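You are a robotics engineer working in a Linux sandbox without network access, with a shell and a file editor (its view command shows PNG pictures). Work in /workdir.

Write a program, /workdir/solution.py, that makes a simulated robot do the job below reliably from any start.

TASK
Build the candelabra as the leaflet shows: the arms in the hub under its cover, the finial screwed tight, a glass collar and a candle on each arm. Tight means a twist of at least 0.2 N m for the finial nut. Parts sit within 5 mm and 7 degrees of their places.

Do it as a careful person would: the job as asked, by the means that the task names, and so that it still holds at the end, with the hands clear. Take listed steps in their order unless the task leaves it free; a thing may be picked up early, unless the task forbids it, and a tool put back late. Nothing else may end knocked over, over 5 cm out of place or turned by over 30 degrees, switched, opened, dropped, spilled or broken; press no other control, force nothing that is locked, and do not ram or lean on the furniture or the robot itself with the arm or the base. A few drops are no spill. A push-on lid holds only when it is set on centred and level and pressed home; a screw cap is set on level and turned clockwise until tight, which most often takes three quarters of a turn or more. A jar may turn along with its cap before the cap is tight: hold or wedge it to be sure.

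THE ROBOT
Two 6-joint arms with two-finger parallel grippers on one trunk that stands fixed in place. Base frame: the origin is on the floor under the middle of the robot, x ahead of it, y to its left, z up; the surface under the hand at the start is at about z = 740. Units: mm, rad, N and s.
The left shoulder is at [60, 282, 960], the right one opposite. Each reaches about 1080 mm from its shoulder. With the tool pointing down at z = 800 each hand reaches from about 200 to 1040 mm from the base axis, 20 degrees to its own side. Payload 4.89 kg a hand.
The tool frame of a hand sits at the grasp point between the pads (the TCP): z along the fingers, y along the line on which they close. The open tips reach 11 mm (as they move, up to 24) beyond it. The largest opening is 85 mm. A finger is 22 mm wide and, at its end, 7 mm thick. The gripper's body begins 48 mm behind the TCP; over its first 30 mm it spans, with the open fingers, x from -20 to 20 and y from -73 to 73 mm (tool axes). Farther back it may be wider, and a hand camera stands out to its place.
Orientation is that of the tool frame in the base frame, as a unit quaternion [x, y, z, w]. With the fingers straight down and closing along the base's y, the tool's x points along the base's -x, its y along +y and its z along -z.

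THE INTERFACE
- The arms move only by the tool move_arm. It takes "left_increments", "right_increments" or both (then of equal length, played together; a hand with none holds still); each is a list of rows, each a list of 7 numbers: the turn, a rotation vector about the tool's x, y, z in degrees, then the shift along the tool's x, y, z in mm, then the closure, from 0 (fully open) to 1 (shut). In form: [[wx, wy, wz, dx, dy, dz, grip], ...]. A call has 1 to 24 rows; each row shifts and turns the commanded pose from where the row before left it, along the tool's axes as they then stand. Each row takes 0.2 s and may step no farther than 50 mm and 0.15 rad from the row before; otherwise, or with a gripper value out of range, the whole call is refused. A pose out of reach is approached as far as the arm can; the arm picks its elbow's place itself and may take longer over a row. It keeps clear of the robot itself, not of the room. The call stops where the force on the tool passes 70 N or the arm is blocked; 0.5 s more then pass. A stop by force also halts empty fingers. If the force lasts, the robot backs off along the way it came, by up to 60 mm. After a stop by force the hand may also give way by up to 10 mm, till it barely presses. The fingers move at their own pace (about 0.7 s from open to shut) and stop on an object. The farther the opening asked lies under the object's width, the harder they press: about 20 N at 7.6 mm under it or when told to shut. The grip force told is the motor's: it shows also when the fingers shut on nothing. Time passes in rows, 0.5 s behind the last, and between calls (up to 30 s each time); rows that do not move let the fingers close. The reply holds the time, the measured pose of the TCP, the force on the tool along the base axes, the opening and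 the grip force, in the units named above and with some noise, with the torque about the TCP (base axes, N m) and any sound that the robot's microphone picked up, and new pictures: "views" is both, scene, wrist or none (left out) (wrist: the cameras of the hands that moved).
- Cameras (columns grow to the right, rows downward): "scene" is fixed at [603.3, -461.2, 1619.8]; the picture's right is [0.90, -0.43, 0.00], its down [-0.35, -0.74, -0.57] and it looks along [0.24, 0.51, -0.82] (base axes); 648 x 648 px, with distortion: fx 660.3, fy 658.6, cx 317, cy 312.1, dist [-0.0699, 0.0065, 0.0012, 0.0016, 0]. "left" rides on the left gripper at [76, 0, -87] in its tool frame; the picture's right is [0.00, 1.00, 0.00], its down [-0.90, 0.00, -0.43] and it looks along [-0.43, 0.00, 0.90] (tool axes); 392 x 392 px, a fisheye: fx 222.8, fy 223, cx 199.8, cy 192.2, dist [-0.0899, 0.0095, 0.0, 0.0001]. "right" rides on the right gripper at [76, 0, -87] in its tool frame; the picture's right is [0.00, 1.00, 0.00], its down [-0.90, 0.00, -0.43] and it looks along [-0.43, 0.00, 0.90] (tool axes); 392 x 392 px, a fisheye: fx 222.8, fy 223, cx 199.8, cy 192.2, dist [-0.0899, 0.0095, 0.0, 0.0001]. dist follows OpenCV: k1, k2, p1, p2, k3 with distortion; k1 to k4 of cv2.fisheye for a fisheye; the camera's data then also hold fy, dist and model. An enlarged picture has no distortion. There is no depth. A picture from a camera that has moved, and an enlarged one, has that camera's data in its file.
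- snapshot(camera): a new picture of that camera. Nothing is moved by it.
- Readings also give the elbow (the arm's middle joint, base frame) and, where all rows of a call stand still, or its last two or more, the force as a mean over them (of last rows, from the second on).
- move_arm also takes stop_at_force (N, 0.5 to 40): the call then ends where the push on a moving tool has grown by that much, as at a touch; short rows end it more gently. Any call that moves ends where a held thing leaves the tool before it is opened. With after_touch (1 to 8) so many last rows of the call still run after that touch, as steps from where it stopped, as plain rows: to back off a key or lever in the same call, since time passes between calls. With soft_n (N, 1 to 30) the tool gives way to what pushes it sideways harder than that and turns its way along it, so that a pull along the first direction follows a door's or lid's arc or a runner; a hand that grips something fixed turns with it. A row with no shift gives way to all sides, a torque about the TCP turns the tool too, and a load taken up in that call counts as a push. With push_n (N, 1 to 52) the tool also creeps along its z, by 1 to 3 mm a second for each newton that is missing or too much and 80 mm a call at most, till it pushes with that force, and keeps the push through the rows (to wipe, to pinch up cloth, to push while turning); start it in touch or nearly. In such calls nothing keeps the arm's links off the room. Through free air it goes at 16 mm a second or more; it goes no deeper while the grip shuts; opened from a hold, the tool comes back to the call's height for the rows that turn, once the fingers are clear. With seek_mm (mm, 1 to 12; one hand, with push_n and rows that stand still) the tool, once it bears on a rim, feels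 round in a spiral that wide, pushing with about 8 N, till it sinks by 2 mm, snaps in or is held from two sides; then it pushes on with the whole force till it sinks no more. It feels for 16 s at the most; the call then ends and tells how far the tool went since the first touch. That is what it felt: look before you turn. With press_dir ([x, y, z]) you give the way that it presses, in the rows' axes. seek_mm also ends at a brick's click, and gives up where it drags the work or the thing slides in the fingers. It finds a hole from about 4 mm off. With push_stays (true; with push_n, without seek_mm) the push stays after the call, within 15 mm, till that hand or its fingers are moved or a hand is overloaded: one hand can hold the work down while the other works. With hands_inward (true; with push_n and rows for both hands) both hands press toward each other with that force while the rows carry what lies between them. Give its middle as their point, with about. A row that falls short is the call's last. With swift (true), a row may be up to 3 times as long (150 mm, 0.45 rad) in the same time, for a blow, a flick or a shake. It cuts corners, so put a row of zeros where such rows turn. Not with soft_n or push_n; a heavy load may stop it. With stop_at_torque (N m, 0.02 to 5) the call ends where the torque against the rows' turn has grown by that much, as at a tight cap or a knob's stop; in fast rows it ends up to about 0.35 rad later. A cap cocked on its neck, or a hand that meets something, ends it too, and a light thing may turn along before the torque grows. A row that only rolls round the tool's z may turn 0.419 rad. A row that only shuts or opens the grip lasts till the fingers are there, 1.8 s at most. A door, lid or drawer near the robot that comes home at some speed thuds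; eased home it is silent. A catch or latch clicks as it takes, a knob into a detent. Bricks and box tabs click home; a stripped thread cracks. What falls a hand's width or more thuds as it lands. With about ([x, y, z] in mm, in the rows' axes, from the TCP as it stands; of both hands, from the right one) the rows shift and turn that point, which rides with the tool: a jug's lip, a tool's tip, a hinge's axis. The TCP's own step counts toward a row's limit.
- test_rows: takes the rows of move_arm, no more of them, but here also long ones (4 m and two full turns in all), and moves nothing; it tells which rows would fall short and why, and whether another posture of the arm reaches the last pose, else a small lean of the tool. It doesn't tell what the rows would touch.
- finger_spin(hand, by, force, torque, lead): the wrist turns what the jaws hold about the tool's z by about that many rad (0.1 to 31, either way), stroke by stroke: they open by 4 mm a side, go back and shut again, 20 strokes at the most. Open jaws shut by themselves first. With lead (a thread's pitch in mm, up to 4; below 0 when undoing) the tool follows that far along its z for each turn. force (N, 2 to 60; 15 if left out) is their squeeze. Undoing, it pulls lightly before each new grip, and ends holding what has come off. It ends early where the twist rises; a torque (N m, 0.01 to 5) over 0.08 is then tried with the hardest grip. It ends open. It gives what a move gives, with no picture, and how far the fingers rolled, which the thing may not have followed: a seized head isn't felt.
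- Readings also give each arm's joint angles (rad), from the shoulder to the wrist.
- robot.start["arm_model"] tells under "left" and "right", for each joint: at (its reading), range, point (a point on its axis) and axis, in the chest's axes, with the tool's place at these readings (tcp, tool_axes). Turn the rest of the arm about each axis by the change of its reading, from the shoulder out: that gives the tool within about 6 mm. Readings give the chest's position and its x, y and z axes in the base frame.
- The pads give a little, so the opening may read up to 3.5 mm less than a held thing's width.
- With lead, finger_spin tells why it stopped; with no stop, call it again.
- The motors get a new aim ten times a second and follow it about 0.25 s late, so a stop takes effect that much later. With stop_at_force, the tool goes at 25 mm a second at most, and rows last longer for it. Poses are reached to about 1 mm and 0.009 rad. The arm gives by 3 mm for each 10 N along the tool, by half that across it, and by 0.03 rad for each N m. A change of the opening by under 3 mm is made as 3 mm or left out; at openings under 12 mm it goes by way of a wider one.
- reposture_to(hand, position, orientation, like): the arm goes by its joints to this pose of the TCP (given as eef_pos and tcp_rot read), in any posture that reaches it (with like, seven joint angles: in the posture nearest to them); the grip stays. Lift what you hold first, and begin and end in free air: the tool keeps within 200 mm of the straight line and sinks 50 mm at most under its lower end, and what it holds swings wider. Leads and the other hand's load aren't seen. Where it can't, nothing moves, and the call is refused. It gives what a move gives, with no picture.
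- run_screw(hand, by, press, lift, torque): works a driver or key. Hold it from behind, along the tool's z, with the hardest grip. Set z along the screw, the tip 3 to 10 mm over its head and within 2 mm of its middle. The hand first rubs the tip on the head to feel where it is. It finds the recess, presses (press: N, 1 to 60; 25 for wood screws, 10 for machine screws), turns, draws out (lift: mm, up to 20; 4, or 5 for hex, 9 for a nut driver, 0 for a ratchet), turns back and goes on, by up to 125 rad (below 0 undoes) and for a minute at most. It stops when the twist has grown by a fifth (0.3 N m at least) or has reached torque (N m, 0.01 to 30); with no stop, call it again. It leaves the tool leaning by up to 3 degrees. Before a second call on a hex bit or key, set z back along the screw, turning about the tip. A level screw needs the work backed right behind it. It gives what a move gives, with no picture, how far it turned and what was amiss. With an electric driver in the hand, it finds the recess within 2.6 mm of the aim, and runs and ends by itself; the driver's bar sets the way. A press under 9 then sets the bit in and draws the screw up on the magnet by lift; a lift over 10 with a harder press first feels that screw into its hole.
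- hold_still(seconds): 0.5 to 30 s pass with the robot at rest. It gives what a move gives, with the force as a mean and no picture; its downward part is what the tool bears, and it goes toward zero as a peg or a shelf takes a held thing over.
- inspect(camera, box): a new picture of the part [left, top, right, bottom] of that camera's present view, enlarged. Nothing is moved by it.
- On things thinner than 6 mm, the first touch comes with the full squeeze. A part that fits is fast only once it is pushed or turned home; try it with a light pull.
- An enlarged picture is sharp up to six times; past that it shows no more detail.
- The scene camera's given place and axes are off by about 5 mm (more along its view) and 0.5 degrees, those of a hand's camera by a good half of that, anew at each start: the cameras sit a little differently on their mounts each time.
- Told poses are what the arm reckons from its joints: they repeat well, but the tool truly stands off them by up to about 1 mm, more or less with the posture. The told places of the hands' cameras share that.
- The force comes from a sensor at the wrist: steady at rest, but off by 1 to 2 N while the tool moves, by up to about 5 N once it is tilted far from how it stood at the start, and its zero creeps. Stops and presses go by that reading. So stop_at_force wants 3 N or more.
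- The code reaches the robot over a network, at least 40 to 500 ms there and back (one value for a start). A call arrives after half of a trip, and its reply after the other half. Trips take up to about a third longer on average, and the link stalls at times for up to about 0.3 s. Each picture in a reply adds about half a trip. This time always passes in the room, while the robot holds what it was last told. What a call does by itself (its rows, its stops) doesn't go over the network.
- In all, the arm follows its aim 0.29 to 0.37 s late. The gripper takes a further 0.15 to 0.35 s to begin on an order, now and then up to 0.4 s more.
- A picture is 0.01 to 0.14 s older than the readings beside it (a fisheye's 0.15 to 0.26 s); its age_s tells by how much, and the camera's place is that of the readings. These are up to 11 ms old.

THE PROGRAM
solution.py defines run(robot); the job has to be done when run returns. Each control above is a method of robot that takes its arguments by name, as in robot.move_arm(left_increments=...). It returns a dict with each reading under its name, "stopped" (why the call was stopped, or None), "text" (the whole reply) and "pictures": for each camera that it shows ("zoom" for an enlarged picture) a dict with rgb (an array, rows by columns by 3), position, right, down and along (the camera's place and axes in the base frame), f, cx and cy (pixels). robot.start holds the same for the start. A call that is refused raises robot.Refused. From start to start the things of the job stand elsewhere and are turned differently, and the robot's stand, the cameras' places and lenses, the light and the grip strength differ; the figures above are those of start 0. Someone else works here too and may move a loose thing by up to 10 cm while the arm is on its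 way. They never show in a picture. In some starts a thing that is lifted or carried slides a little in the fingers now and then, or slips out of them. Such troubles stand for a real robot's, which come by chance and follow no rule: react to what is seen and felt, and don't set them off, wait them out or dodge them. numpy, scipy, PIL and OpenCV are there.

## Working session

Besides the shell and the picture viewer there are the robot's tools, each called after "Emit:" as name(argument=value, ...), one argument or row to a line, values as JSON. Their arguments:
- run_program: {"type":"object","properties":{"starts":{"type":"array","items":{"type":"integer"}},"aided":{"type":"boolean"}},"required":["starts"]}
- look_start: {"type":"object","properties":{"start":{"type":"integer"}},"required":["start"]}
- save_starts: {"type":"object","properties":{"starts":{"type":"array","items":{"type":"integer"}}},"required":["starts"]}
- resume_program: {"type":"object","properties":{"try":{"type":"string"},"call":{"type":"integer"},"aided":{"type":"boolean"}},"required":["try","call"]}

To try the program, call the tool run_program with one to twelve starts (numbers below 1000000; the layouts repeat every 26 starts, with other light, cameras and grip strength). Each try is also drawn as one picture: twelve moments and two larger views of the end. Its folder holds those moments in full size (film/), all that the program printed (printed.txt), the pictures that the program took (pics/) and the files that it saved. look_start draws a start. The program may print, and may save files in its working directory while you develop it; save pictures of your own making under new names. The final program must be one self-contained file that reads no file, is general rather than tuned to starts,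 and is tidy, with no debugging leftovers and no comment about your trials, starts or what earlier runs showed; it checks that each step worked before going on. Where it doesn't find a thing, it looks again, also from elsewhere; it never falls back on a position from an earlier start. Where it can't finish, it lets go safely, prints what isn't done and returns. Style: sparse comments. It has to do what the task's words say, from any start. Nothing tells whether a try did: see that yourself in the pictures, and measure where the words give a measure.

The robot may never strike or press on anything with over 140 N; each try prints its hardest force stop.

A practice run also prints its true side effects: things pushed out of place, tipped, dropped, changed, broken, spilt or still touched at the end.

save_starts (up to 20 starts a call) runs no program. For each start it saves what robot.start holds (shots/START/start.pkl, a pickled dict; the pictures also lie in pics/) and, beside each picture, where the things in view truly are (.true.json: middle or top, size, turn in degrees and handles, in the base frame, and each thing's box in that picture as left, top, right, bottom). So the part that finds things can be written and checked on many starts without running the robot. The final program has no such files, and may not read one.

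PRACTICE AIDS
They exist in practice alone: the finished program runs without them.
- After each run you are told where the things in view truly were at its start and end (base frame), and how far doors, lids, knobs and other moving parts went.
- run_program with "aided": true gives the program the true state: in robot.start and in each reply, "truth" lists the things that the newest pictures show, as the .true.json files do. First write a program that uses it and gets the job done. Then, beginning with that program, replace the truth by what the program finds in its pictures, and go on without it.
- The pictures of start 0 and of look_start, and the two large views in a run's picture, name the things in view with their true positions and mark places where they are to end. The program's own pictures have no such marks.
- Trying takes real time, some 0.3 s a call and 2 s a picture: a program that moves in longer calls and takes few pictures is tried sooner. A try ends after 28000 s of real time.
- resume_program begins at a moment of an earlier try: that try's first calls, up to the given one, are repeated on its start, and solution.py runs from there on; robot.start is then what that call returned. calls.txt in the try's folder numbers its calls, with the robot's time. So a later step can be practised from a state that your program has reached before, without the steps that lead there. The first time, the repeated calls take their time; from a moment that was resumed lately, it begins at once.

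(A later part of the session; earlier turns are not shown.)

Emit:
run_program(
  starts=[1024,1025,1026,1027,1028,1029,1030,1031,1032,1033,1034,1035],
)

```text
start 1024: the program ran to its end; ended at 1380 s after 639 calls; force stops 0; side effects: none; picture: runs/039_start1024/film.png
truly, at the start (base frame, mm): candelabra foot middle [840.0, 154.0, 821.0], turned 20.0 degrees; glass bead middle [656.0, 350.0, 763.0], turned 43.0 degrees; hub cover middle [664.0, -87.0, 756.0], turned 174.0 degrees; arm hub middle [947.0, 343.0, 766.0], turned -12.0 degrees; candelabra arm middle [728.0, 466.0, 784.0], turned -91.0 degrees; glass collar middle [942.0, -81.0, 754.0], turned -176.0 degrees; short candle middle [888.0, -92.0, 795.0], turned -87.0 degrees; candelabra arm middle [784.0, 471.0, 769.0], turned -134.0 degrees; glass collar middle [807.0, -172.0, 758.0], turned -87.0 degrees; short candle middle [892.0, -167.0, 795.0], turned -87.0 degrees; candelabra arm middle [890.0, 466.0, 784.0], turned -90.0 degrees; glass collar middle [812.0, -257.0, 758.0], turned -87.0 degrees; short candle middle [897.0, -242.0, 795.0], turned -87.0 degrees; finial nut middle [733.0, -278.0, 761.0], turned 83.0 degrees; parts board middle [810.0, 415.0, 754.0], turned -90.0 degrees
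truly, at the end (base frame, mm): candelabra foot middle [689.0, 119.0, 821.0], turned 4.0 degrees; glass bead middle [689.0, 119.0, 803.0], turned 33.0 degrees; hub cover middle [689.0, 119.0, 878.0], turned -168.0 degrees; arm hub middle [689.0, 118.0, 847.0], turned 32.0 degrees; candelabra arm middle [755.0, 120.0, 861.0], turned 1.0 degrees; glass collar middle [643.0, 30.0, 874.0], turned -128.0 degrees; short candle middle [790.0, 121.0, 917.0], turned -74.0 degrees; candelabra arm middle [658.0, 60.0, 861.0], turned -118.0 degrees; glass collar middle [789.0, 121.0, 874.0], turned -50.0 degrees; short candle middle [636.0, 204.0, 917.0], turned -61.0 degrees; candelabra arm middle [654.0, 175.0, 861.0], turned 122.0 degrees; glass collar middle [636.0, 203.0, 874.0], turned -41.0 degrees; short candle middle [642.0, 30.0, 917.0], turned -66.0 degrees; finial nut middle [689.0, 119.0, 910.0], turned -134.0 degrees; parts board middle [810.0, 415.0, 754.0], turned -90.0 degrees
Trying again, as the bead slipped out of the fingers.
Trying again, as the cover slipped out of the fingers.
The candelabra is built.

start 1025: the program ran to its end; ended at 1097 s after 509 calls; force stops 0; side effects: none; picture: runs/039_start1025/film.png
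truly, at the start (base frame, mm): candelabra foot middle [867.0, 89.0, 821.0], turned -117.0 degrees; glass bead middle [736.0, 300.0, 771.0], turned -99.0 degrees; hub cover middle [696.0, -25.0, 757.0], turned 115.0 degrees; arm hub middle [825.0, 332.0, 769.0], turned 80.0 degrees; candelabra arm middle [677.0, 515.0, 762.0], turned -72.0 degrees; glass collar middle [695.0, -134.0, 758.0], turned 160.0 degrees; short candle middle [907.0, -82.0, 795.0], turned -93.0 degrees; candelabra arm middle [811.0, 466.0, 784.0], turned -77.0 degrees; glass collar middle [819.0, -153.0, 758.0], turned -93.0 degrees; short candle middle [904.0, -157.0, 795.0], turned -93.0 degrees; candelabra arm middle [975.0, 432.0, 771.0], turned 180.0 degrees; glass collar middle [815.0, -238.0, 758.0], turned -93.0 degrees; short candle middle [900.0, -232.0, 795.0], turned -93.0 degrees; finial nut middle [655.0, -255.0, 753.0], turned 113.0 degrees; parts board middle [822.0, 416.0, 754.0], turned -77.0 degrees
truly, at the end (base frame, mm): candelabra foot middle [688.0, 140.0, 821.0], turned -102.0 degrees; glass bead middle [687.0, 140.0, 803.0], turned -107.0 degrees; hub cover middle [687.0, 139.0, 878.0], turned 56.0 degrees; arm hub middle [688.0, 139.0, 847.0], turned 30.0 degrees; candelabra arm middle [655.0, 82.0, 861.0], turned -120.0 degrees; glass collar middle [787.0, 140.0, 874.0], turned 175.0 degrees; short candle middle [638.0, 51.0, 917.0], turned -60.0 degrees; candelabra arm middle [754.0, 140.0, 861.0], turned 0.0 degrees; glass collar middle [638.0, 52.0, 874.0], turned -77.0 degrees; short candle middle [636.0, 226.0, 917.0], turned -38.0 degrees; candelabra arm middle [654.0, 196.0, 861.0], turned 121.0 degrees; glass collar middle [637.0, 225.0, 874.0],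 turned -47.0 degrees; short candle middle [788.0, 140.0, 917.0], turned -88.0 degrees; finial nut middle [688.0, 140.0, 910.0], turned -145.0 degrees; parts board middle [822.0, 416.0, 754.0], turned -77.0 degrees
The candelabra is built.

start 1026: the program ran to its end; ended at 1367 s after 554 calls; force stops 0; side effects: none; picture: runs/039_start1026/film.png
truly, at the start (base frame, mm): candelabra foot middle [854.0, 81.0, 821.0], turned -155.0 degrees; glass bead middle [660.0, 289.0, 763.0], turned 28.0 degrees; hub cover middle [724.0, -118.0, 759.0], turned 113.0 degrees; arm hub middle [881.0, 240.0, 769.0], turned -160.0 degrees; candelabra arm middle [657.0, 458.0, 753.0], turned -68.0 degrees; glass collar middle [678.0, -321.0, 756.0], turned 149.0 degrees; short candle middle [890.0, -139.0, 795.0], turned -88.0 degrees; candelabra arm middle [831.0, 401.0, 784.0], turned -93.0 degrees; glass collar middle [807.0, -217.0, 758.0], turned -88.0 degrees; short candle middle [892.0, -214.0, 795.0], turned -88.0 degrees; candelabra arm middle [916.0, 399.0, 769.0], turned 144.0 degrees; glass collar middle [772.0, -302.0, 758.0], turned 103.0 degrees; short candle middle [894.0, -289.0, 795.0], turned -88.0 degrees; finial nut middle [953.0, -106.0, 753.0], turned -125.0 degrees; parts board middle [807.0, -217.0, 752.0], turned -88.0 degrees; parts board middle [828.0, 349.0, 754.0], turned -93.0 degrees
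truly, at the end (base frame, mm): candelabra foot middle [688.0, 80.0, 821.0], turned -140.0 degrees; glass bead middle [688.0, 80.0, 803.0], turned 14.0 degrees; hub cover middle [688.0, 80.0, 878.0], turned 127.0 degrees; arm hub middle [688.0, 79.0, 847.0], turned 155.0 degrees; candelabra arm middle [660.0, 20.0, 861.0], turned -116.0 degrees; glass collar middle [787.0, 88.0, 874.0], turned -38.0 degrees; short candle middle [788.0, 89.0, 917.0], turned -130.0 degrees; candelabra arm middle [754.0, 85.0, 861.0], turned 5.0 degrees; glass collar middle [645.0, -11.0, 874.0], turned -69.0 degrees; short candle middle [631.0, 162.0, 917.0], turned -56.0 degrees; candelabra arm middle [650.0, 134.0, 861.0], turned 125.0 degrees; glass collar middle [631.0, 162.0, 874.0], turned 135.0 degrees; short candle middle [644.0, -11.0, 917.0], turned -73.0 degrees; finial nut middle [688.0, 80.0, 910.0], turned -164.0 degrees; parts board middle [828.0, 349.0, 754.0], turned -93.0 degrees
The candelabra is built.

start 1027: the program ran to its end; ended at 1413 s after 639 calls; force stops 0; side effects: none; picture: runs/039_start1027/film.png
truly, at the start (base frame, mm): candelabra foot middle [896.0, 114.0, 821.0], turned 173.0 degrees; glass bead middle [721.0, 417.0, 771.0], turned -50.0 degrees; hub cover middle [698.0, -40.0, 759.0], turned -52.0 degrees; arm hub middle [857.0, 393.0, 769.0], turned -179.0 degrees; candelabra arm middle [697.0, 541.0, 777.0], turned -85.0 degrees; glass collar middle [731.0, -287.0, 755.0], turned 119.0 degrees; short candle middle [895.0, -80.0, 795.0], turned -90.0 degrees; candelabra arm middle [803.0, 502.0, 771.0], turned -119.0 degrees; glass collar middle [810.0, -155.0, 758.0], turned -90.0 degrees; short candle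 middle [895.0, -155.0, 795.0], turned -90.0 degrees; candelabra arm middle [1012.0, 526.0, 753.0], turned 106.0 degrees; glass collar middle [810.0, -240.0, 758.0], turned -90.0 degrees; short candle middle [895.0, -230.0, 795.0], turned -90.0 degrees; finial nut middle [799.0, -4.0, 750.0], turned 113.0 degrees; parts board middle [825.0, 429.0, 754.0], turned -85.0 degrees; parts board middle [810.0, -155.0, 752.0], turned -90.0 degrees
truly, at the end (base frame, mm): candelabra foot middle [721.0, 89.0, 821.0], turned -172.0 degrees; glass bead middle [721.0, 89.0, 803.0], turned -80.0 degrees; hub cover middle [720.0, 89.0, 878.0], turned -97.0 degrees; arm hub middle [721.0, 89.0, 847.0], turned 152.0 degrees; candelabra arm middle [787.0, 91.0, 861.0], turned 2.0 degrees; glass collar middle [820.0, 92.0, 874.0], turned -137.0 degrees; short candle middle [821.0, 92.0, 917.0], turned -118.0 degrees; candelabra arm middle [686.0, 145.0, 861.0], turned 122.0 degrees; glass collar middle [673.0, 1.0, 874.0], turned -74.0 degrees; short candle middle [667.0, 174.0, 917.0], turned -77.0 degrees; candelabra arm middle [690.0, 31.0, 861.0], turned -118.0 degrees; glass collar middle [667.0, 174.0, 874.0], turned -29.0 degrees; short candle middle [673.0, 1.0, 917.0], turned -75.0 degrees; finial nut middle [721.0, 89.0, 910.0], turned 124.0 degrees; parts board middle [825.0, 429.0, 754.0], turned -85.0 degrees
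Trying again, as the foot was not where it had been.
Trying again, as the arm slipped out of the fingers.
Trying again, as the collar slipped out of the fingers.
The candelabra is built.

start 1028: the program ran to its end; ended at 1333 s after 566 calls; force stops 0; side effects: none; picture: runs/039_start1028/film.png
truly, at the start (base frame, mm): candelabra foot middle [870.0, 96.0, 821.0], turned -139.0 degrees; glass bead middle [896.0, 506.0, 771.0], turned 170.0 degrees; hub cover middle [658.0, -220.0, 759.0], turned 20.0 degrees; arm hub middle [883.0, 311.0, 767.0], turned -105.0 degrees; candelabra arm middle [727.0, 474.0, 784.0], turned -83.0 degrees; glass collar middle [776.0, -68.0, 758.0], turned -91.0 degrees; short candle middle [861.0, -79.0, 795.0], turned -91.0 degrees; candelabra arm middle [806.0, 484.0, 784.0], turned -83.0 degrees; glass collar middle [775.0, -153.0, 758.0], turned -91.0 degrees; short candle middle [860.0, -154.0, 795.0], turned -91.0 degrees; candelabra arm middle [620.0, 412.0, 750.0], turned -25.0 degrees; glass collar middle [774.0, -238.0, 758.0], turned -91.0 degrees; short candle middle [859.0, -229.0, 795.0], turned -91.0 degrees; finial nut middle [958.0, -249.0, 753.0], turned 133.0 degrees; parts board middle [775.0, -153.0, 752.0], turned -91.0 degrees; parts board middle [812.0, 433.0, 754.0], turned -83.0 degrees
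truly, at the end (base frame, mm): candelabra foot middle [686.0, 121.0, 821.0], turned -124.0 degrees; glass bead middle [686.0, 120.0, 803.0], turned 163.0 degrees; hub cover middle [686.0, 121.0, 878.0], turned 46.0 degrees; arm hub middle [686.0, 120.0, 847.0], turned -89.0 degrees; candelabra arm middle [752.0, 121.0, 861.0], turned 1.0 degrees; glass collar middle [639.0, 32.0, 874.0], turned -74.0 degrees; short candle middle [638.0, 32.0, 917.0], turned -72.0 degrees; candelabra arm middle [651.0, 176.0, 861.0], turned 122.0 degrees; glass collar middle [634.0, 204.0, 874.0], turned -74.0 degrees; short candle middle [633.0, 206.0, 917.0], turned -56.0 degrees; candelabra arm middle [655.0, 62.0, 861.0], turned -119.0 degrees; glass collar middle [785.0, 122.0, 874.0], turned -12.0 degrees; short candle middle [787.0, 122.0, 917.0], turned -119.0 degrees; finial nut middle [686.0, 121.0, 910.0], turned -54.0 degrees; parts board middle [812.0, 433.0, 754.0], turned -83.0 degrees
Trying again, as the bead slipped out of the fingers.
Trying again, as the bead slipped out of the fingers.
The candelabra is built.

start 1029: the program ran to its end; ended at 1289 s after 547 calls; force stops 0; side effects: none; picture: runs/039_start1029/film.png
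truly, at the start (base frame, mm): candelabra foot middle [884.0, 165.0, 821.0], turned 114.0 degrees; glass bead middle [677.0, 340.0, 764.0], turned -109.0 degrees; hub cover middle [671.0, -12.0, 756.0], turned -85.0 degrees; arm hub middle [857.0, 369.0, 766.0], turned 156.0 degrees; candelabra arm middle [648.0, 485.0, 758.0], turned -62.0 degrees; glass collar middle [788.0, 25.0, 755.0], turned 39.0 degrees; short candle middle [895.0, -30.0, 795.0], turned -90.0 degrees; candelabra arm middle [781.0, 545.0, 784.0], turned -80.0 degrees; glass collar middle [785.0, -112.0, 758.0], turned -176.0 degrees; short candle middle [895.0, -105.0, 795.0], turned -90.0 degrees; candelabra arm middle [961.0, 585.0, 753.0], turned 122.0 degrees; glass collar middle [810.0, -190.0, 758.0], turned -90.0 degrees; short candle middle [895.0, -180.0, 795.0], turned -90.0 degrees; finial nut middle [961.0, -221.0, 753.0], turned 119.0 degrees; parts board middle [810.0, -105.0, 752.0], turned -90.0 degrees
truly, at the end (base frame, mm): candelabra foot middle [687.0, 171.0, 821.0], turned 129.0 degrees; glass bead middle [687.0, 171.0, 803.0], turned -109.0 degrees; hub cover middle [687.0, 171.0, 878.0], turned -70.0 degrees; arm hub middle [687.0, 171.0, 847.0], turned 151.0 degrees; candelabra arm middle [652.0, 227.0, 861.0], turned 122.0 degrees; glass collar middle [787.0, 173.0, 874.0], turned 42.0 degrees; short candle middle [788.0, 173.0, 917.0], turned -73.0 degrees; candelabra arm middle [753.0, 172.0, 861.0], turned 1.0 degrees; glass collar middle [634.0, 256.0, 874.0], turned -100.0 degrees; short candle middle [640.0, 82.0, 917.0], turned -73.0 degrees; candelabra arm middle [656.0, 113.0, 861.0], turned -118.0 degrees; glass collar middle [640.0, 83.0, 874.0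], turned -62.0 degrees; short candle middle [633.0, 257.0, 917.0], turned -66.0 degrees; finial nut middle [687.0, 171.0, 910.0], turned -131.0 degrees; parts board middle [790.0, 495.0, 754.0], turned -80.0 degrees
The candelabra is built.

start 1030: the program ran to its end; ended at 1317 s after 558 calls; force stops 0; side effects: none; picture: runs/039_start1030/film.png
truly, at the start (base frame, mm): candelabra foot middle [878.0, 111.0, 821.0], turned -140.0 degrees; glass bead middle [776.0, 246.0, 764.0], turned -19.0 degrees; hub cover middle [713.0, -62.0, 759.0], turned 135.0 degrees; arm hub middle [877.0, 297.0, 769.0], turned -131.0 degrees; candelabra arm middle [655.0, 459.0, 756.0], turned 140.0 degrees; glass collar middle [828.0, -51.0, 758.0], turned -27.0 degrees; short candle middle [906.0, -76.0, 795.0], turned -91.0 degrees; candelabra arm middle [798.0, 450.0, 761.0], turned 110.0 degrees; glass collar middle [819.0, -150.0, 758.0], turned -91.0 degrees; short candle middle [904.0, -151.0, 795.0], turned -91.0 degrees; candelabra arm middle [976.0, 572.0, 753.0], turned -34.0 degrees; glass collar middle [837.0, -257.0, 758.0], turned 4.0 degrees; short candle middle [903.0, -226.0, 795.0], turned -91.0 degrees; finial nut middle [663.0, -236.0, 753.0], turned -10.0 degrees; parts board middle [819.0, -150.0, 752.0], turned -91.0 degrees
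truly, at the end (base frame, mm): candelabra foot middle [686.0, 101.0, 821.0], turned -124.0 degrees; glass bead middle [687.0, 101.0, 803.0], turned -96.0 degrees; hub cover middle [686.0, 101.0, 878.0], turned 149.0 degrees; arm hub middle [686.0, 101.0, 847.0], turned -89.0 degrees; candelabra arm middle [753.0, 103.0, 861.0], turned 1.0 degrees; glass collar middle [634.0, 186.0, 874.0], turned -10.0 degrees; short candle middle [638.0, 12.0, 917.0], turned -60.0 degrees; candelabra arm middle [652.0, 158.0, 861.0], turned 121.0 degrees; glass collar middle [786.0, 103.0, 874.0], turned -74.0 degrees; short candle middle [634.0, 187.0, 917.0], turned -59.0 degrees; candelabra arm middle [655.0, 43.0, 861.0], turned -119.0 degrees; glass collar middle [639.0, 13.0, 874.0], turned 36.0 degrees; short candle middle [787.0, 103.0, 917.0], turned -118.0 degrees; finial nut middle [686.0, 101.0, 910.0], turned -140.0 degrees; parts board middle [818.0, 414.0, 754.0], turned -92.0 degrees
The candelabra is built.

start 1031: the program ran to its end; ended at 1377 s after 586 calls; force stops 0; side effects: none; picture: runs/039_start1031/film.png
truly, at the start (base frame, mm): candelabra foot middle [857.0, 57.0, 821.0], turned -43.0 degrees; glass bead middle [955.0, 422.0, 763.0], turned 109.0 degrees; hub cover middle [737.0, -77.0, 759.0], turned 89.0 degrees; arm hub middle [890.0, 289.0, 769.0], turned -131.0 degrees; candelabra arm middle [625.0, 454.0, 750.0], turned -18.0 degrees; glass collar middle [679.0, -272.0, 758.0], turned -48.0 degrees; short candle middle [885.0, -132.0, 795.0], turned -102.0 degrees; candelabra arm middle [810.0, 416.0, 784.0], turned -90.0 degrees; glass collar middle [801.0, -194.0, 758.0], turned -29.0 degrees; short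 candle middle [870.0, -205.0, 795.0], turned -102.0 degrees; candelabra arm middle [756.0, 199.0, 753.0], turned 156.0 degrees; glass collar middle [778.0, -297.0, 758.0], turned -44.0 degrees; short candle middle [855.0, -279.0, 795.0], turned -102.0 degrees; finial nut middle [733.0, -157.0, 761.0], turned -25.0 degrees; parts board middle [787.0, -188.0, 752.0], turned -102.0 degrees
truly, at the end (base frame, mm): candelabra foot middle [687.0, 49.0, 821.0], turned -57.0 degrees; glass bead middle [687.0, 49.0, 803.0], turned -34.0 degrees; hub cover middle [687.0, 49.0, 878.0], turned 104.0 degrees; arm hub middle [687.0, 49.0, 847.0], turned 151.0 degrees; candelabra arm middle [653.0, 106.0, 861.0], turned 121.0 degrees; glass collar middle [787.0, 49.0, 874.0], turned -47.0 degrees; short candle middle [637.0, -40.0, 917.0], turned -75.0 degrees; candelabra arm middle [753.0, 49.0, 861.0], turned 0.0 degrees; glass collar middle [638.0, -38.0, 874.0], turned -14.0 degrees; short candle middle [636.0, 136.0, 917.0], turned -76.0 degrees; candelabra arm middle [655.0, -9.0, 861.0], turned -119.0 degrees; glass collar middle [636.0, 135.0, 874.0], turned -14.0 degrees; short candle middle [788.0, 49.0, 917.0], turned -142.0 degrees; finial nut middle [687.0, 49.0, 910.0], turned 155.0 degrees; parts board middle [810.0, 365.0, 754.0], turned -90.0 degrees
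The candelabra is built.

start 1032: the program ran to its end; ended at 1348 s after 555 calls; force stops 0; side effects: none; picture: runs/039_start1032/film.png
truly, at the start (base frame, mm): candelabra foot middle [869.0, -32.0, 821.0], turned 111.0 degrees; glass bead middle [958.0, 337.0, 763.0], turned -77.0 degrees; hub cover middle [671.0, -308.0, 759.0], turned -56.0 degrees; arm hub middle [925.0, 201.0, 767.0], turned -42.0 degrees; candelabra arm middle [706.0, 193.0, 756.0], turned -43.0 degrees; glass collar middle [964.0, -333.0, 750.0], turned -17.0 degrees; short candle middle [866.0, -193.0, 795.0], turned -84.0 degrees; candelabra arm middle [728.0, 355.0, 761.0], turned -102.0 degrees; glass collar middle [789.0, -276.0, 758.0], turned -84.0 degrees; short candle middle [874.0, -267.0, 795.0], turned -84.0 degrees; candelabra arm middle [886.0, 377.0, 784.0], turned -92.0 degrees; glass collar middle [798.0, -361.0, 758.0], turned -84.0 degrees; short candle middle [882.0, -342.0, 795.0], turned -84.0 degrees; finial nut middle [737.0, -374.0, 761.0], turned 155.0 degrees; parts board middle [789.0, -276.0, 752.0], turned -84.0 degrees; parts board middle [805.0, 328.0, 754.0], turned -92.0 degrees
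truly, at the end (base frame, mm): candelabra foot middle [686.0, -49.0, 821.0], turned 126.0 degrees; glass bead middle [687.0, -49.0, 803.0], turned -107.0 degrees; hub cover middle [687.0, -49.0, 878.0], turned -27.0 degrees; arm hub middle [686.0, -49.0, 847.0], turned -90.0 degrees; candelabra arm middle [654.0, 8.0, 861.0], turned 120.0 degrees; glass collar middle [636.0, -136.0, 874.0], turned 12.0 degrees; short candle middle [787.0, -50.0, 917.0], turned -70.0 degrees; candelabra arm middle [653.0, -107.0, 861.0], turned -120.0 degrees; glass collar middle [786.0, -50.0, 874.0], turned -54.0 degrees; short candle middle [637.0, 38.0, 917.0], turned -54.0 degrees; candelabra arm middle [753.0, -50.0, 861.0], turned 0.0 degrees; glass collar middle [637.0, 38.0, 874.0], turned -53.0 degrees; short candle middle [636.0, -137.0, 917.0], turned -69.0 degrees; finial nut middle [686.0, -49.0, 910.0], turned -100.0 degrees; parts board middle [805.0, 328.0, 754.0], turned -92.0 degrees
The candelabra is built.

start 1033: the program ran to its end; ended at 1345 s after 597 calls; force stops 0; side effects: none; picture: runs/039_start1033/film.png
truly, at the start (base frame, mm): candelabra foot middle [867.0, 251.0, 821.0], turned -118.0 degrees; glass bead middle [660.0, 428.0, 763.0], turned 126.0 degrees; hub cover middle [656.0, -143.0, 759.0], turned 101.0 degrees; arm hub middle [855.0, 483.0, 769.0], turned 76.0 degrees; candelabra arm middle [703.0, 631.0, 777.0], turned -33.0 degrees; glass collar middle [964.0, -145.0, 750.0], turned 86.0 degrees; short candle middle [874.0, -1.0, 795.0], turned -96.0 degrees; candelabra arm middle [809.0, 620.0, 777.0], turned -76.0 degrees; glass collar middle [791.0, -65.0, 758.0], turned -9.0 degrees; short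 candle middle [865.0, -76.0, 795.0], turned -96.0 degrees; candelabra arm middle [963.0, 534.0, 758.0], turned 20.0 degrees; glass collar middle [771.0, -151.0, 758.0], turned -96.0 degrees; short candle middle [857.0, -151.0, 795.0], turned -96.0 degrees; finial nut middle [643.0, 49.0, 750.0], turned 164.0 degrees; parts board middle [781.0, -67.0, 752.0], turned -96.0 degrees
truly, at the end (base frame, mm): candelabra foot middle [688.0, 229.0, 821.0], turned -133.0 degrees; glass bead middle [689.0, 229.0, 803.0], turned 111.0 degrees; hub cover middle [688.0, 229.0, 878.0], turned 137.0 degrees; arm hub middle [688.0, 229.0, 847.0], turned 29.0 degrees; candelabra arm middle [754.0, 228.0, 861.0], turned -1.0 degrees; glass collar middle [637.0, 143.0, 874.0], turned 115.0 degrees; short candle middle [637.0, 142.0, 917.0], turned -98.0 degrees; candelabra arm middle [656.0, 287.0, 861.0], turned 119.0 degrees; glass collar middle [640.0, 316.0, 874.0], turned 17.0 degrees; short candle middle [640.0, 317.0, 917.0], turned -31.0 degrees; candelabra arm middle [654.0, 172.0, 861.0], turned -121.0 degrees; glass collar middle [788.0, 227.0, 874.0], turned -70.0 degrees; short candle middle [789.0, 227.0, 917.0], turned -55.0 degrees; finial nut middle [688.0, 229.0, 910.0], turned -167.0 degrees; parts board middle [822.0, 501.0, 754.0], turned -94.0 degrees
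Trying again, as the finial slipped out of the fingers.
The candelabra is built.

start 1034: the program ran to its end; ended at 1370 s after 567 calls; force stops 0; side effects: none; picture: runs/039_start1034/film.png
truly, at the start (base frame, mm): candelabra foot middle [880.0, 94.0, 821.0], turned -147.0 degrees; glass bead middle [700.0, 363.0, 771.0], turned 156.0 degrees; hub cover middle [734.0, -260.0, 759.0], turned 140.0 degrees; arm hub middle [814.0, 316.0, 769.0], turned 100.0 degrees; candelabra arm middle [707.0, 457.0, 758.0], turned -27.0 degrees; glass collar middle [705.0, -93.0, 757.0], turned -12.0 degrees; short candle middle [920.0, -95.0, 795.0], turned -96.0 degrees; candelabra arm middle [823.0, 464.0, 784.0], turned -95.0 degrees; glass collar middle [828.0, -162.0, 758.0], turned -96.0 degrees; short candle middle [913.0, -170.0, 795.0], turned -96.0 degrees; candelabra arm middle [885.0, 433.0, 761.0], turned 138.0 degrees; glass collar middle [820.0, -246.0, 758.0], turned -96.0 degrees; short candle middle [906.0, -244.0, 795.0], turned -96.0 degrees; finial nut middle [975.0, -164.0, 753.0], turned -54.0 degrees; parts board middle [821.0, 413.0, 754.0], turned -94.0 degrees; parts board middle [828.0, -162.0, 752.0], turned -96.0 degrees
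truly, at the end (base frame, mm): candelabra foot middle [687.0, 121.0, 821.0], turned -132.0 degrees; glass bead middle [687.0, 120.0, 803.0], turned 141.0 degrees; hub cover middle [686.0, 121.0, 878.0], turned 169.0 degrees; arm hub middle [687.0, 120.0, 847.0], turned 31.0 degrees; candelabra arm middle [652.0, 177.0, 861.0], turned 121.0 degrees; glass collar middle [786.0, 122.0, 874.0], turned -131.0 degrees; short candle middle [639.0, 32.0, 917.0], turned -66.0 degrees; candelabra arm middle [753.0, 121.0, 861.0], turned 1.0 degrees; glass collar middle [640.0, 33.0, 874.0], turned -79.0 degrees; short candle middle [634.0, 206.0, 917.0], turned -48.0 degrees; candelabra arm middle [655.0, 62.0, 861.0], turned -119.0 degrees; glass collar middle [634.0, 205.0, 874.0], turned -79.0 degrees; short candle middle [787.0, 121.0, 917.0], turned -79.0 degrees; finial nut middle [687.0, 121.0, 910.0], turned 74.0 degrees; parts board middle [821.0, 413.0, 754.0], turned -94.0 degrees
The candelabra is built.

start 1035: the program ran to its end; ended at 1321 s after 554 calls; force stops 0; side effects: none; picture: runs/039_start1035/film.png
truly, at the start (base frame, mm): candelabra foot middle [884.0, 90.0, 821.0], turned 83.0 degrees; glass bead middle [700.0, 368.0, 771.0], turned 44.0 degrees; hub cover middle [657.0, -86.0, 759.0], turned 16.0 degrees; arm hub middle [880.0, 320.0, 769.0], turned 51.0 degrees; candelabra arm middle [718.0, 499.0, 777.0], turned 24.0 degrees; glass collar middle [721.0, -282.0, 757.0], turned -27.0 degrees; short candle middle [862.0, -57.0, 795.0], turned -81.0 degrees; candelabra arm middle [828.0, 471.0, 784.0], turned -104.0 degrees; glass collar middle [790.0, -145.0, 758.0], turned -81.0 degrees; short candle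 middle [874.0, -131.0, 795.0], turned -81.0 degrees; candelabra arm middle [922.0, 402.0, 777.0], turned -174.0 degrees; glass collar middle [814.0, -223.0, 758.0], turned 134.0 degrees; short candle middle [886.0, -205.0, 795.0], turned -81.0 degrees; finial nut middle [787.0, -48.0, 761.0], turned -53.0 degrees; parts board middle [815.0, 421.0, 754.0], turned -104.0 degrees; parts board middle [790.0, -145.0, 752.0], turned -81.0 degrees
truly, at the end (base frame, mm): candelabra foot middle [687.0, 130.0, 821.0], turned 101.0 degrees; glass bead middle [687.0, 130.0, 803.0], turned 14.0 degrees; hub cover middle [686.0, 130.0, 878.0], turned 15.0 degrees; arm hub middle [687.0, 131.0, 847.0], turned 25.0 degrees; candelabra arm middle [752.0, 124.0, 861.0], turned -6.0 degrees; glass collar middle [785.0, 120.0, 874.0], turned 81.0 degrees; short candle middle [786.0, 120.0, 917.0], turned -60.0 degrees; candelabra arm middle [659.0, 190.0, 861.0], turned 115.0 degrees; glass collar middle [645.0, 221.0, 874.0], turned -70.0 degrees; short candle middle [643.0, 222.0, 917.0], turned -46.0 degrees; candelabra arm middle [649.0, 77.0, 861.0], turned -125.0 degrees; glass collar middle [629.0, 49.0, 874.0], turned 159.0 degrees; short candle middle [629.0, 48.0, 917.0], turned -57.0 degrees; finial nut middle [687.0, 130.0, 910.0], turned -154.0 degrees; parts board middle [815.0, 421.0, 754.0], turned -104.0 degrees
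Trying again, as the hub slipped out of the fingers.
The candelabra is built.
```

View /workdir/runs/039_start1027/film.png

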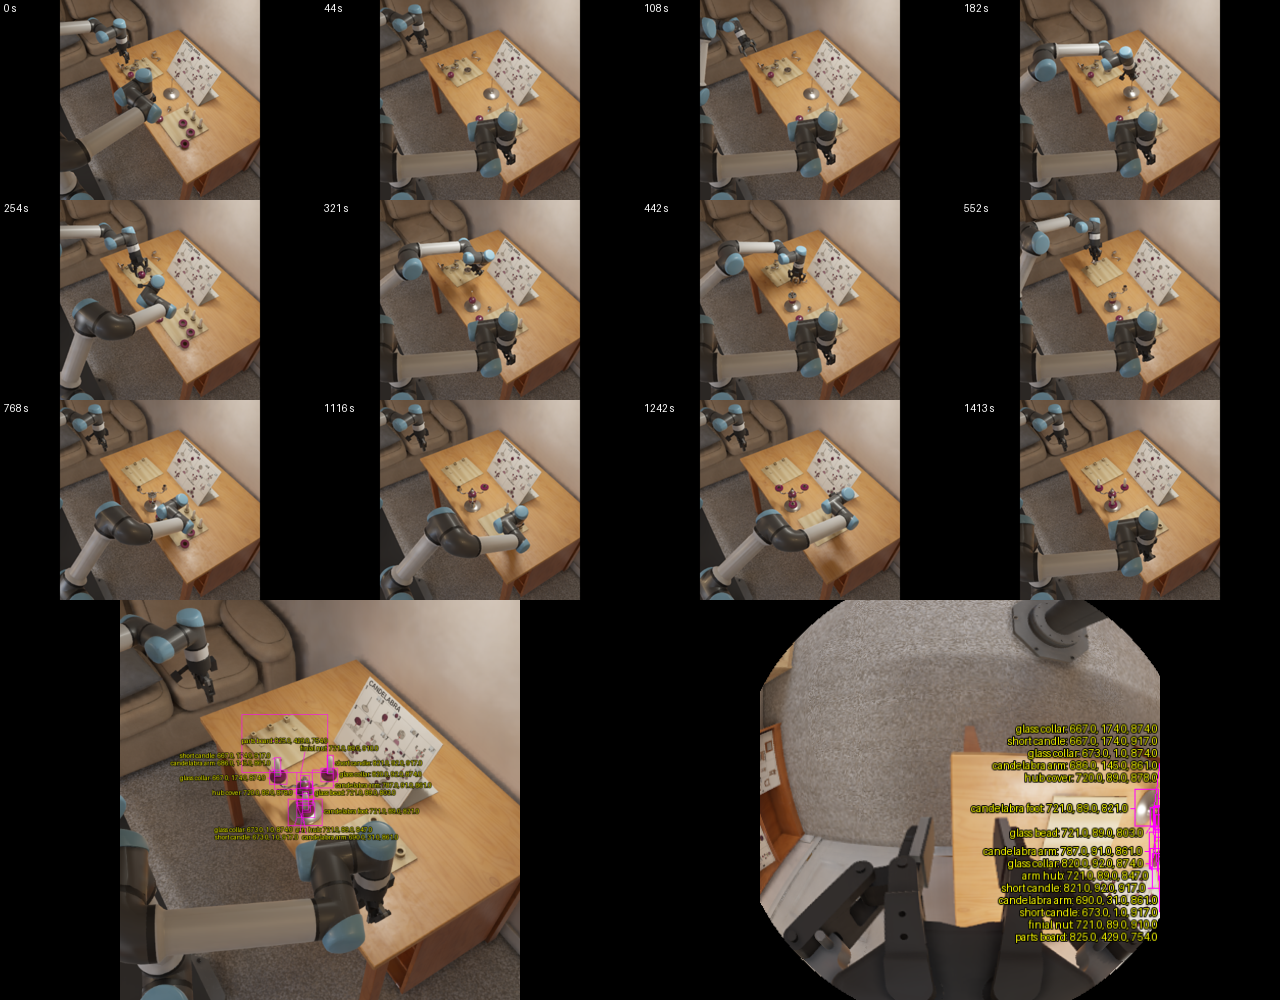

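```bash
cd /workdir && ls runs/039_start1027 && for s in 1024 1025 1026 1027 1028 1029 1030 1031 1032 1033 1034 1035; do grep -n -i "finger_spin\|torque" runs/039_start$s/calls.txt | tail -3 | cut -c1-260; echo; done
```

```text
calls.txt
film
film.png
pics
printed.txt
solution.py
448:448 955.6 s finger_spin
450:450 1021.4 s finger_spin
452:452 1061.0 s finger_spin

308:308 656.1 s finger_spin
310:310 724.2 s finger_spin
312:312 764.7 s finger_spin

356:356 913.9 s finger_spin
358:358 979.9 s finger_spin
360:360 1018.9 s finger_spin

410:410 938.6 s finger_spin
412:412 1005.5 s finger_spin
414:414 1032.8 s finger_spin

374:374 881.2 s finger_spin
376:376 948.0 s finger_spin
378:378 997.2 s finger_spin

340:340 810.5 s finger_spin
342:342 876.4 s finger_spin
344:344 914.8 s finger_spin

363:363 859.3 s finger_spin
365:365 925.8 s finger_spin
367:367 966.8 s finger_spin

381:381 899.0 s finger_spin
383:383 965.3 s finger_spin
385:385 1006.2 s finger_spin

333:333 810.2 s finger_spin
335:335 878.7 s finger_spin
337:337 927.9 s finger_spin

395:395 880.2 s finger_spin
397:397 946.8 s finger_spin
399:399 985.0 s finger_spin

368:368 897.3 s finger_spin
370:370 963.3 s finger_spin
372:372 1003.5 s finger_spin

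354:354 823.7 s finger_spin
356:356 890.2 s finger_spin
358:358 933.5 s finger_spin
```

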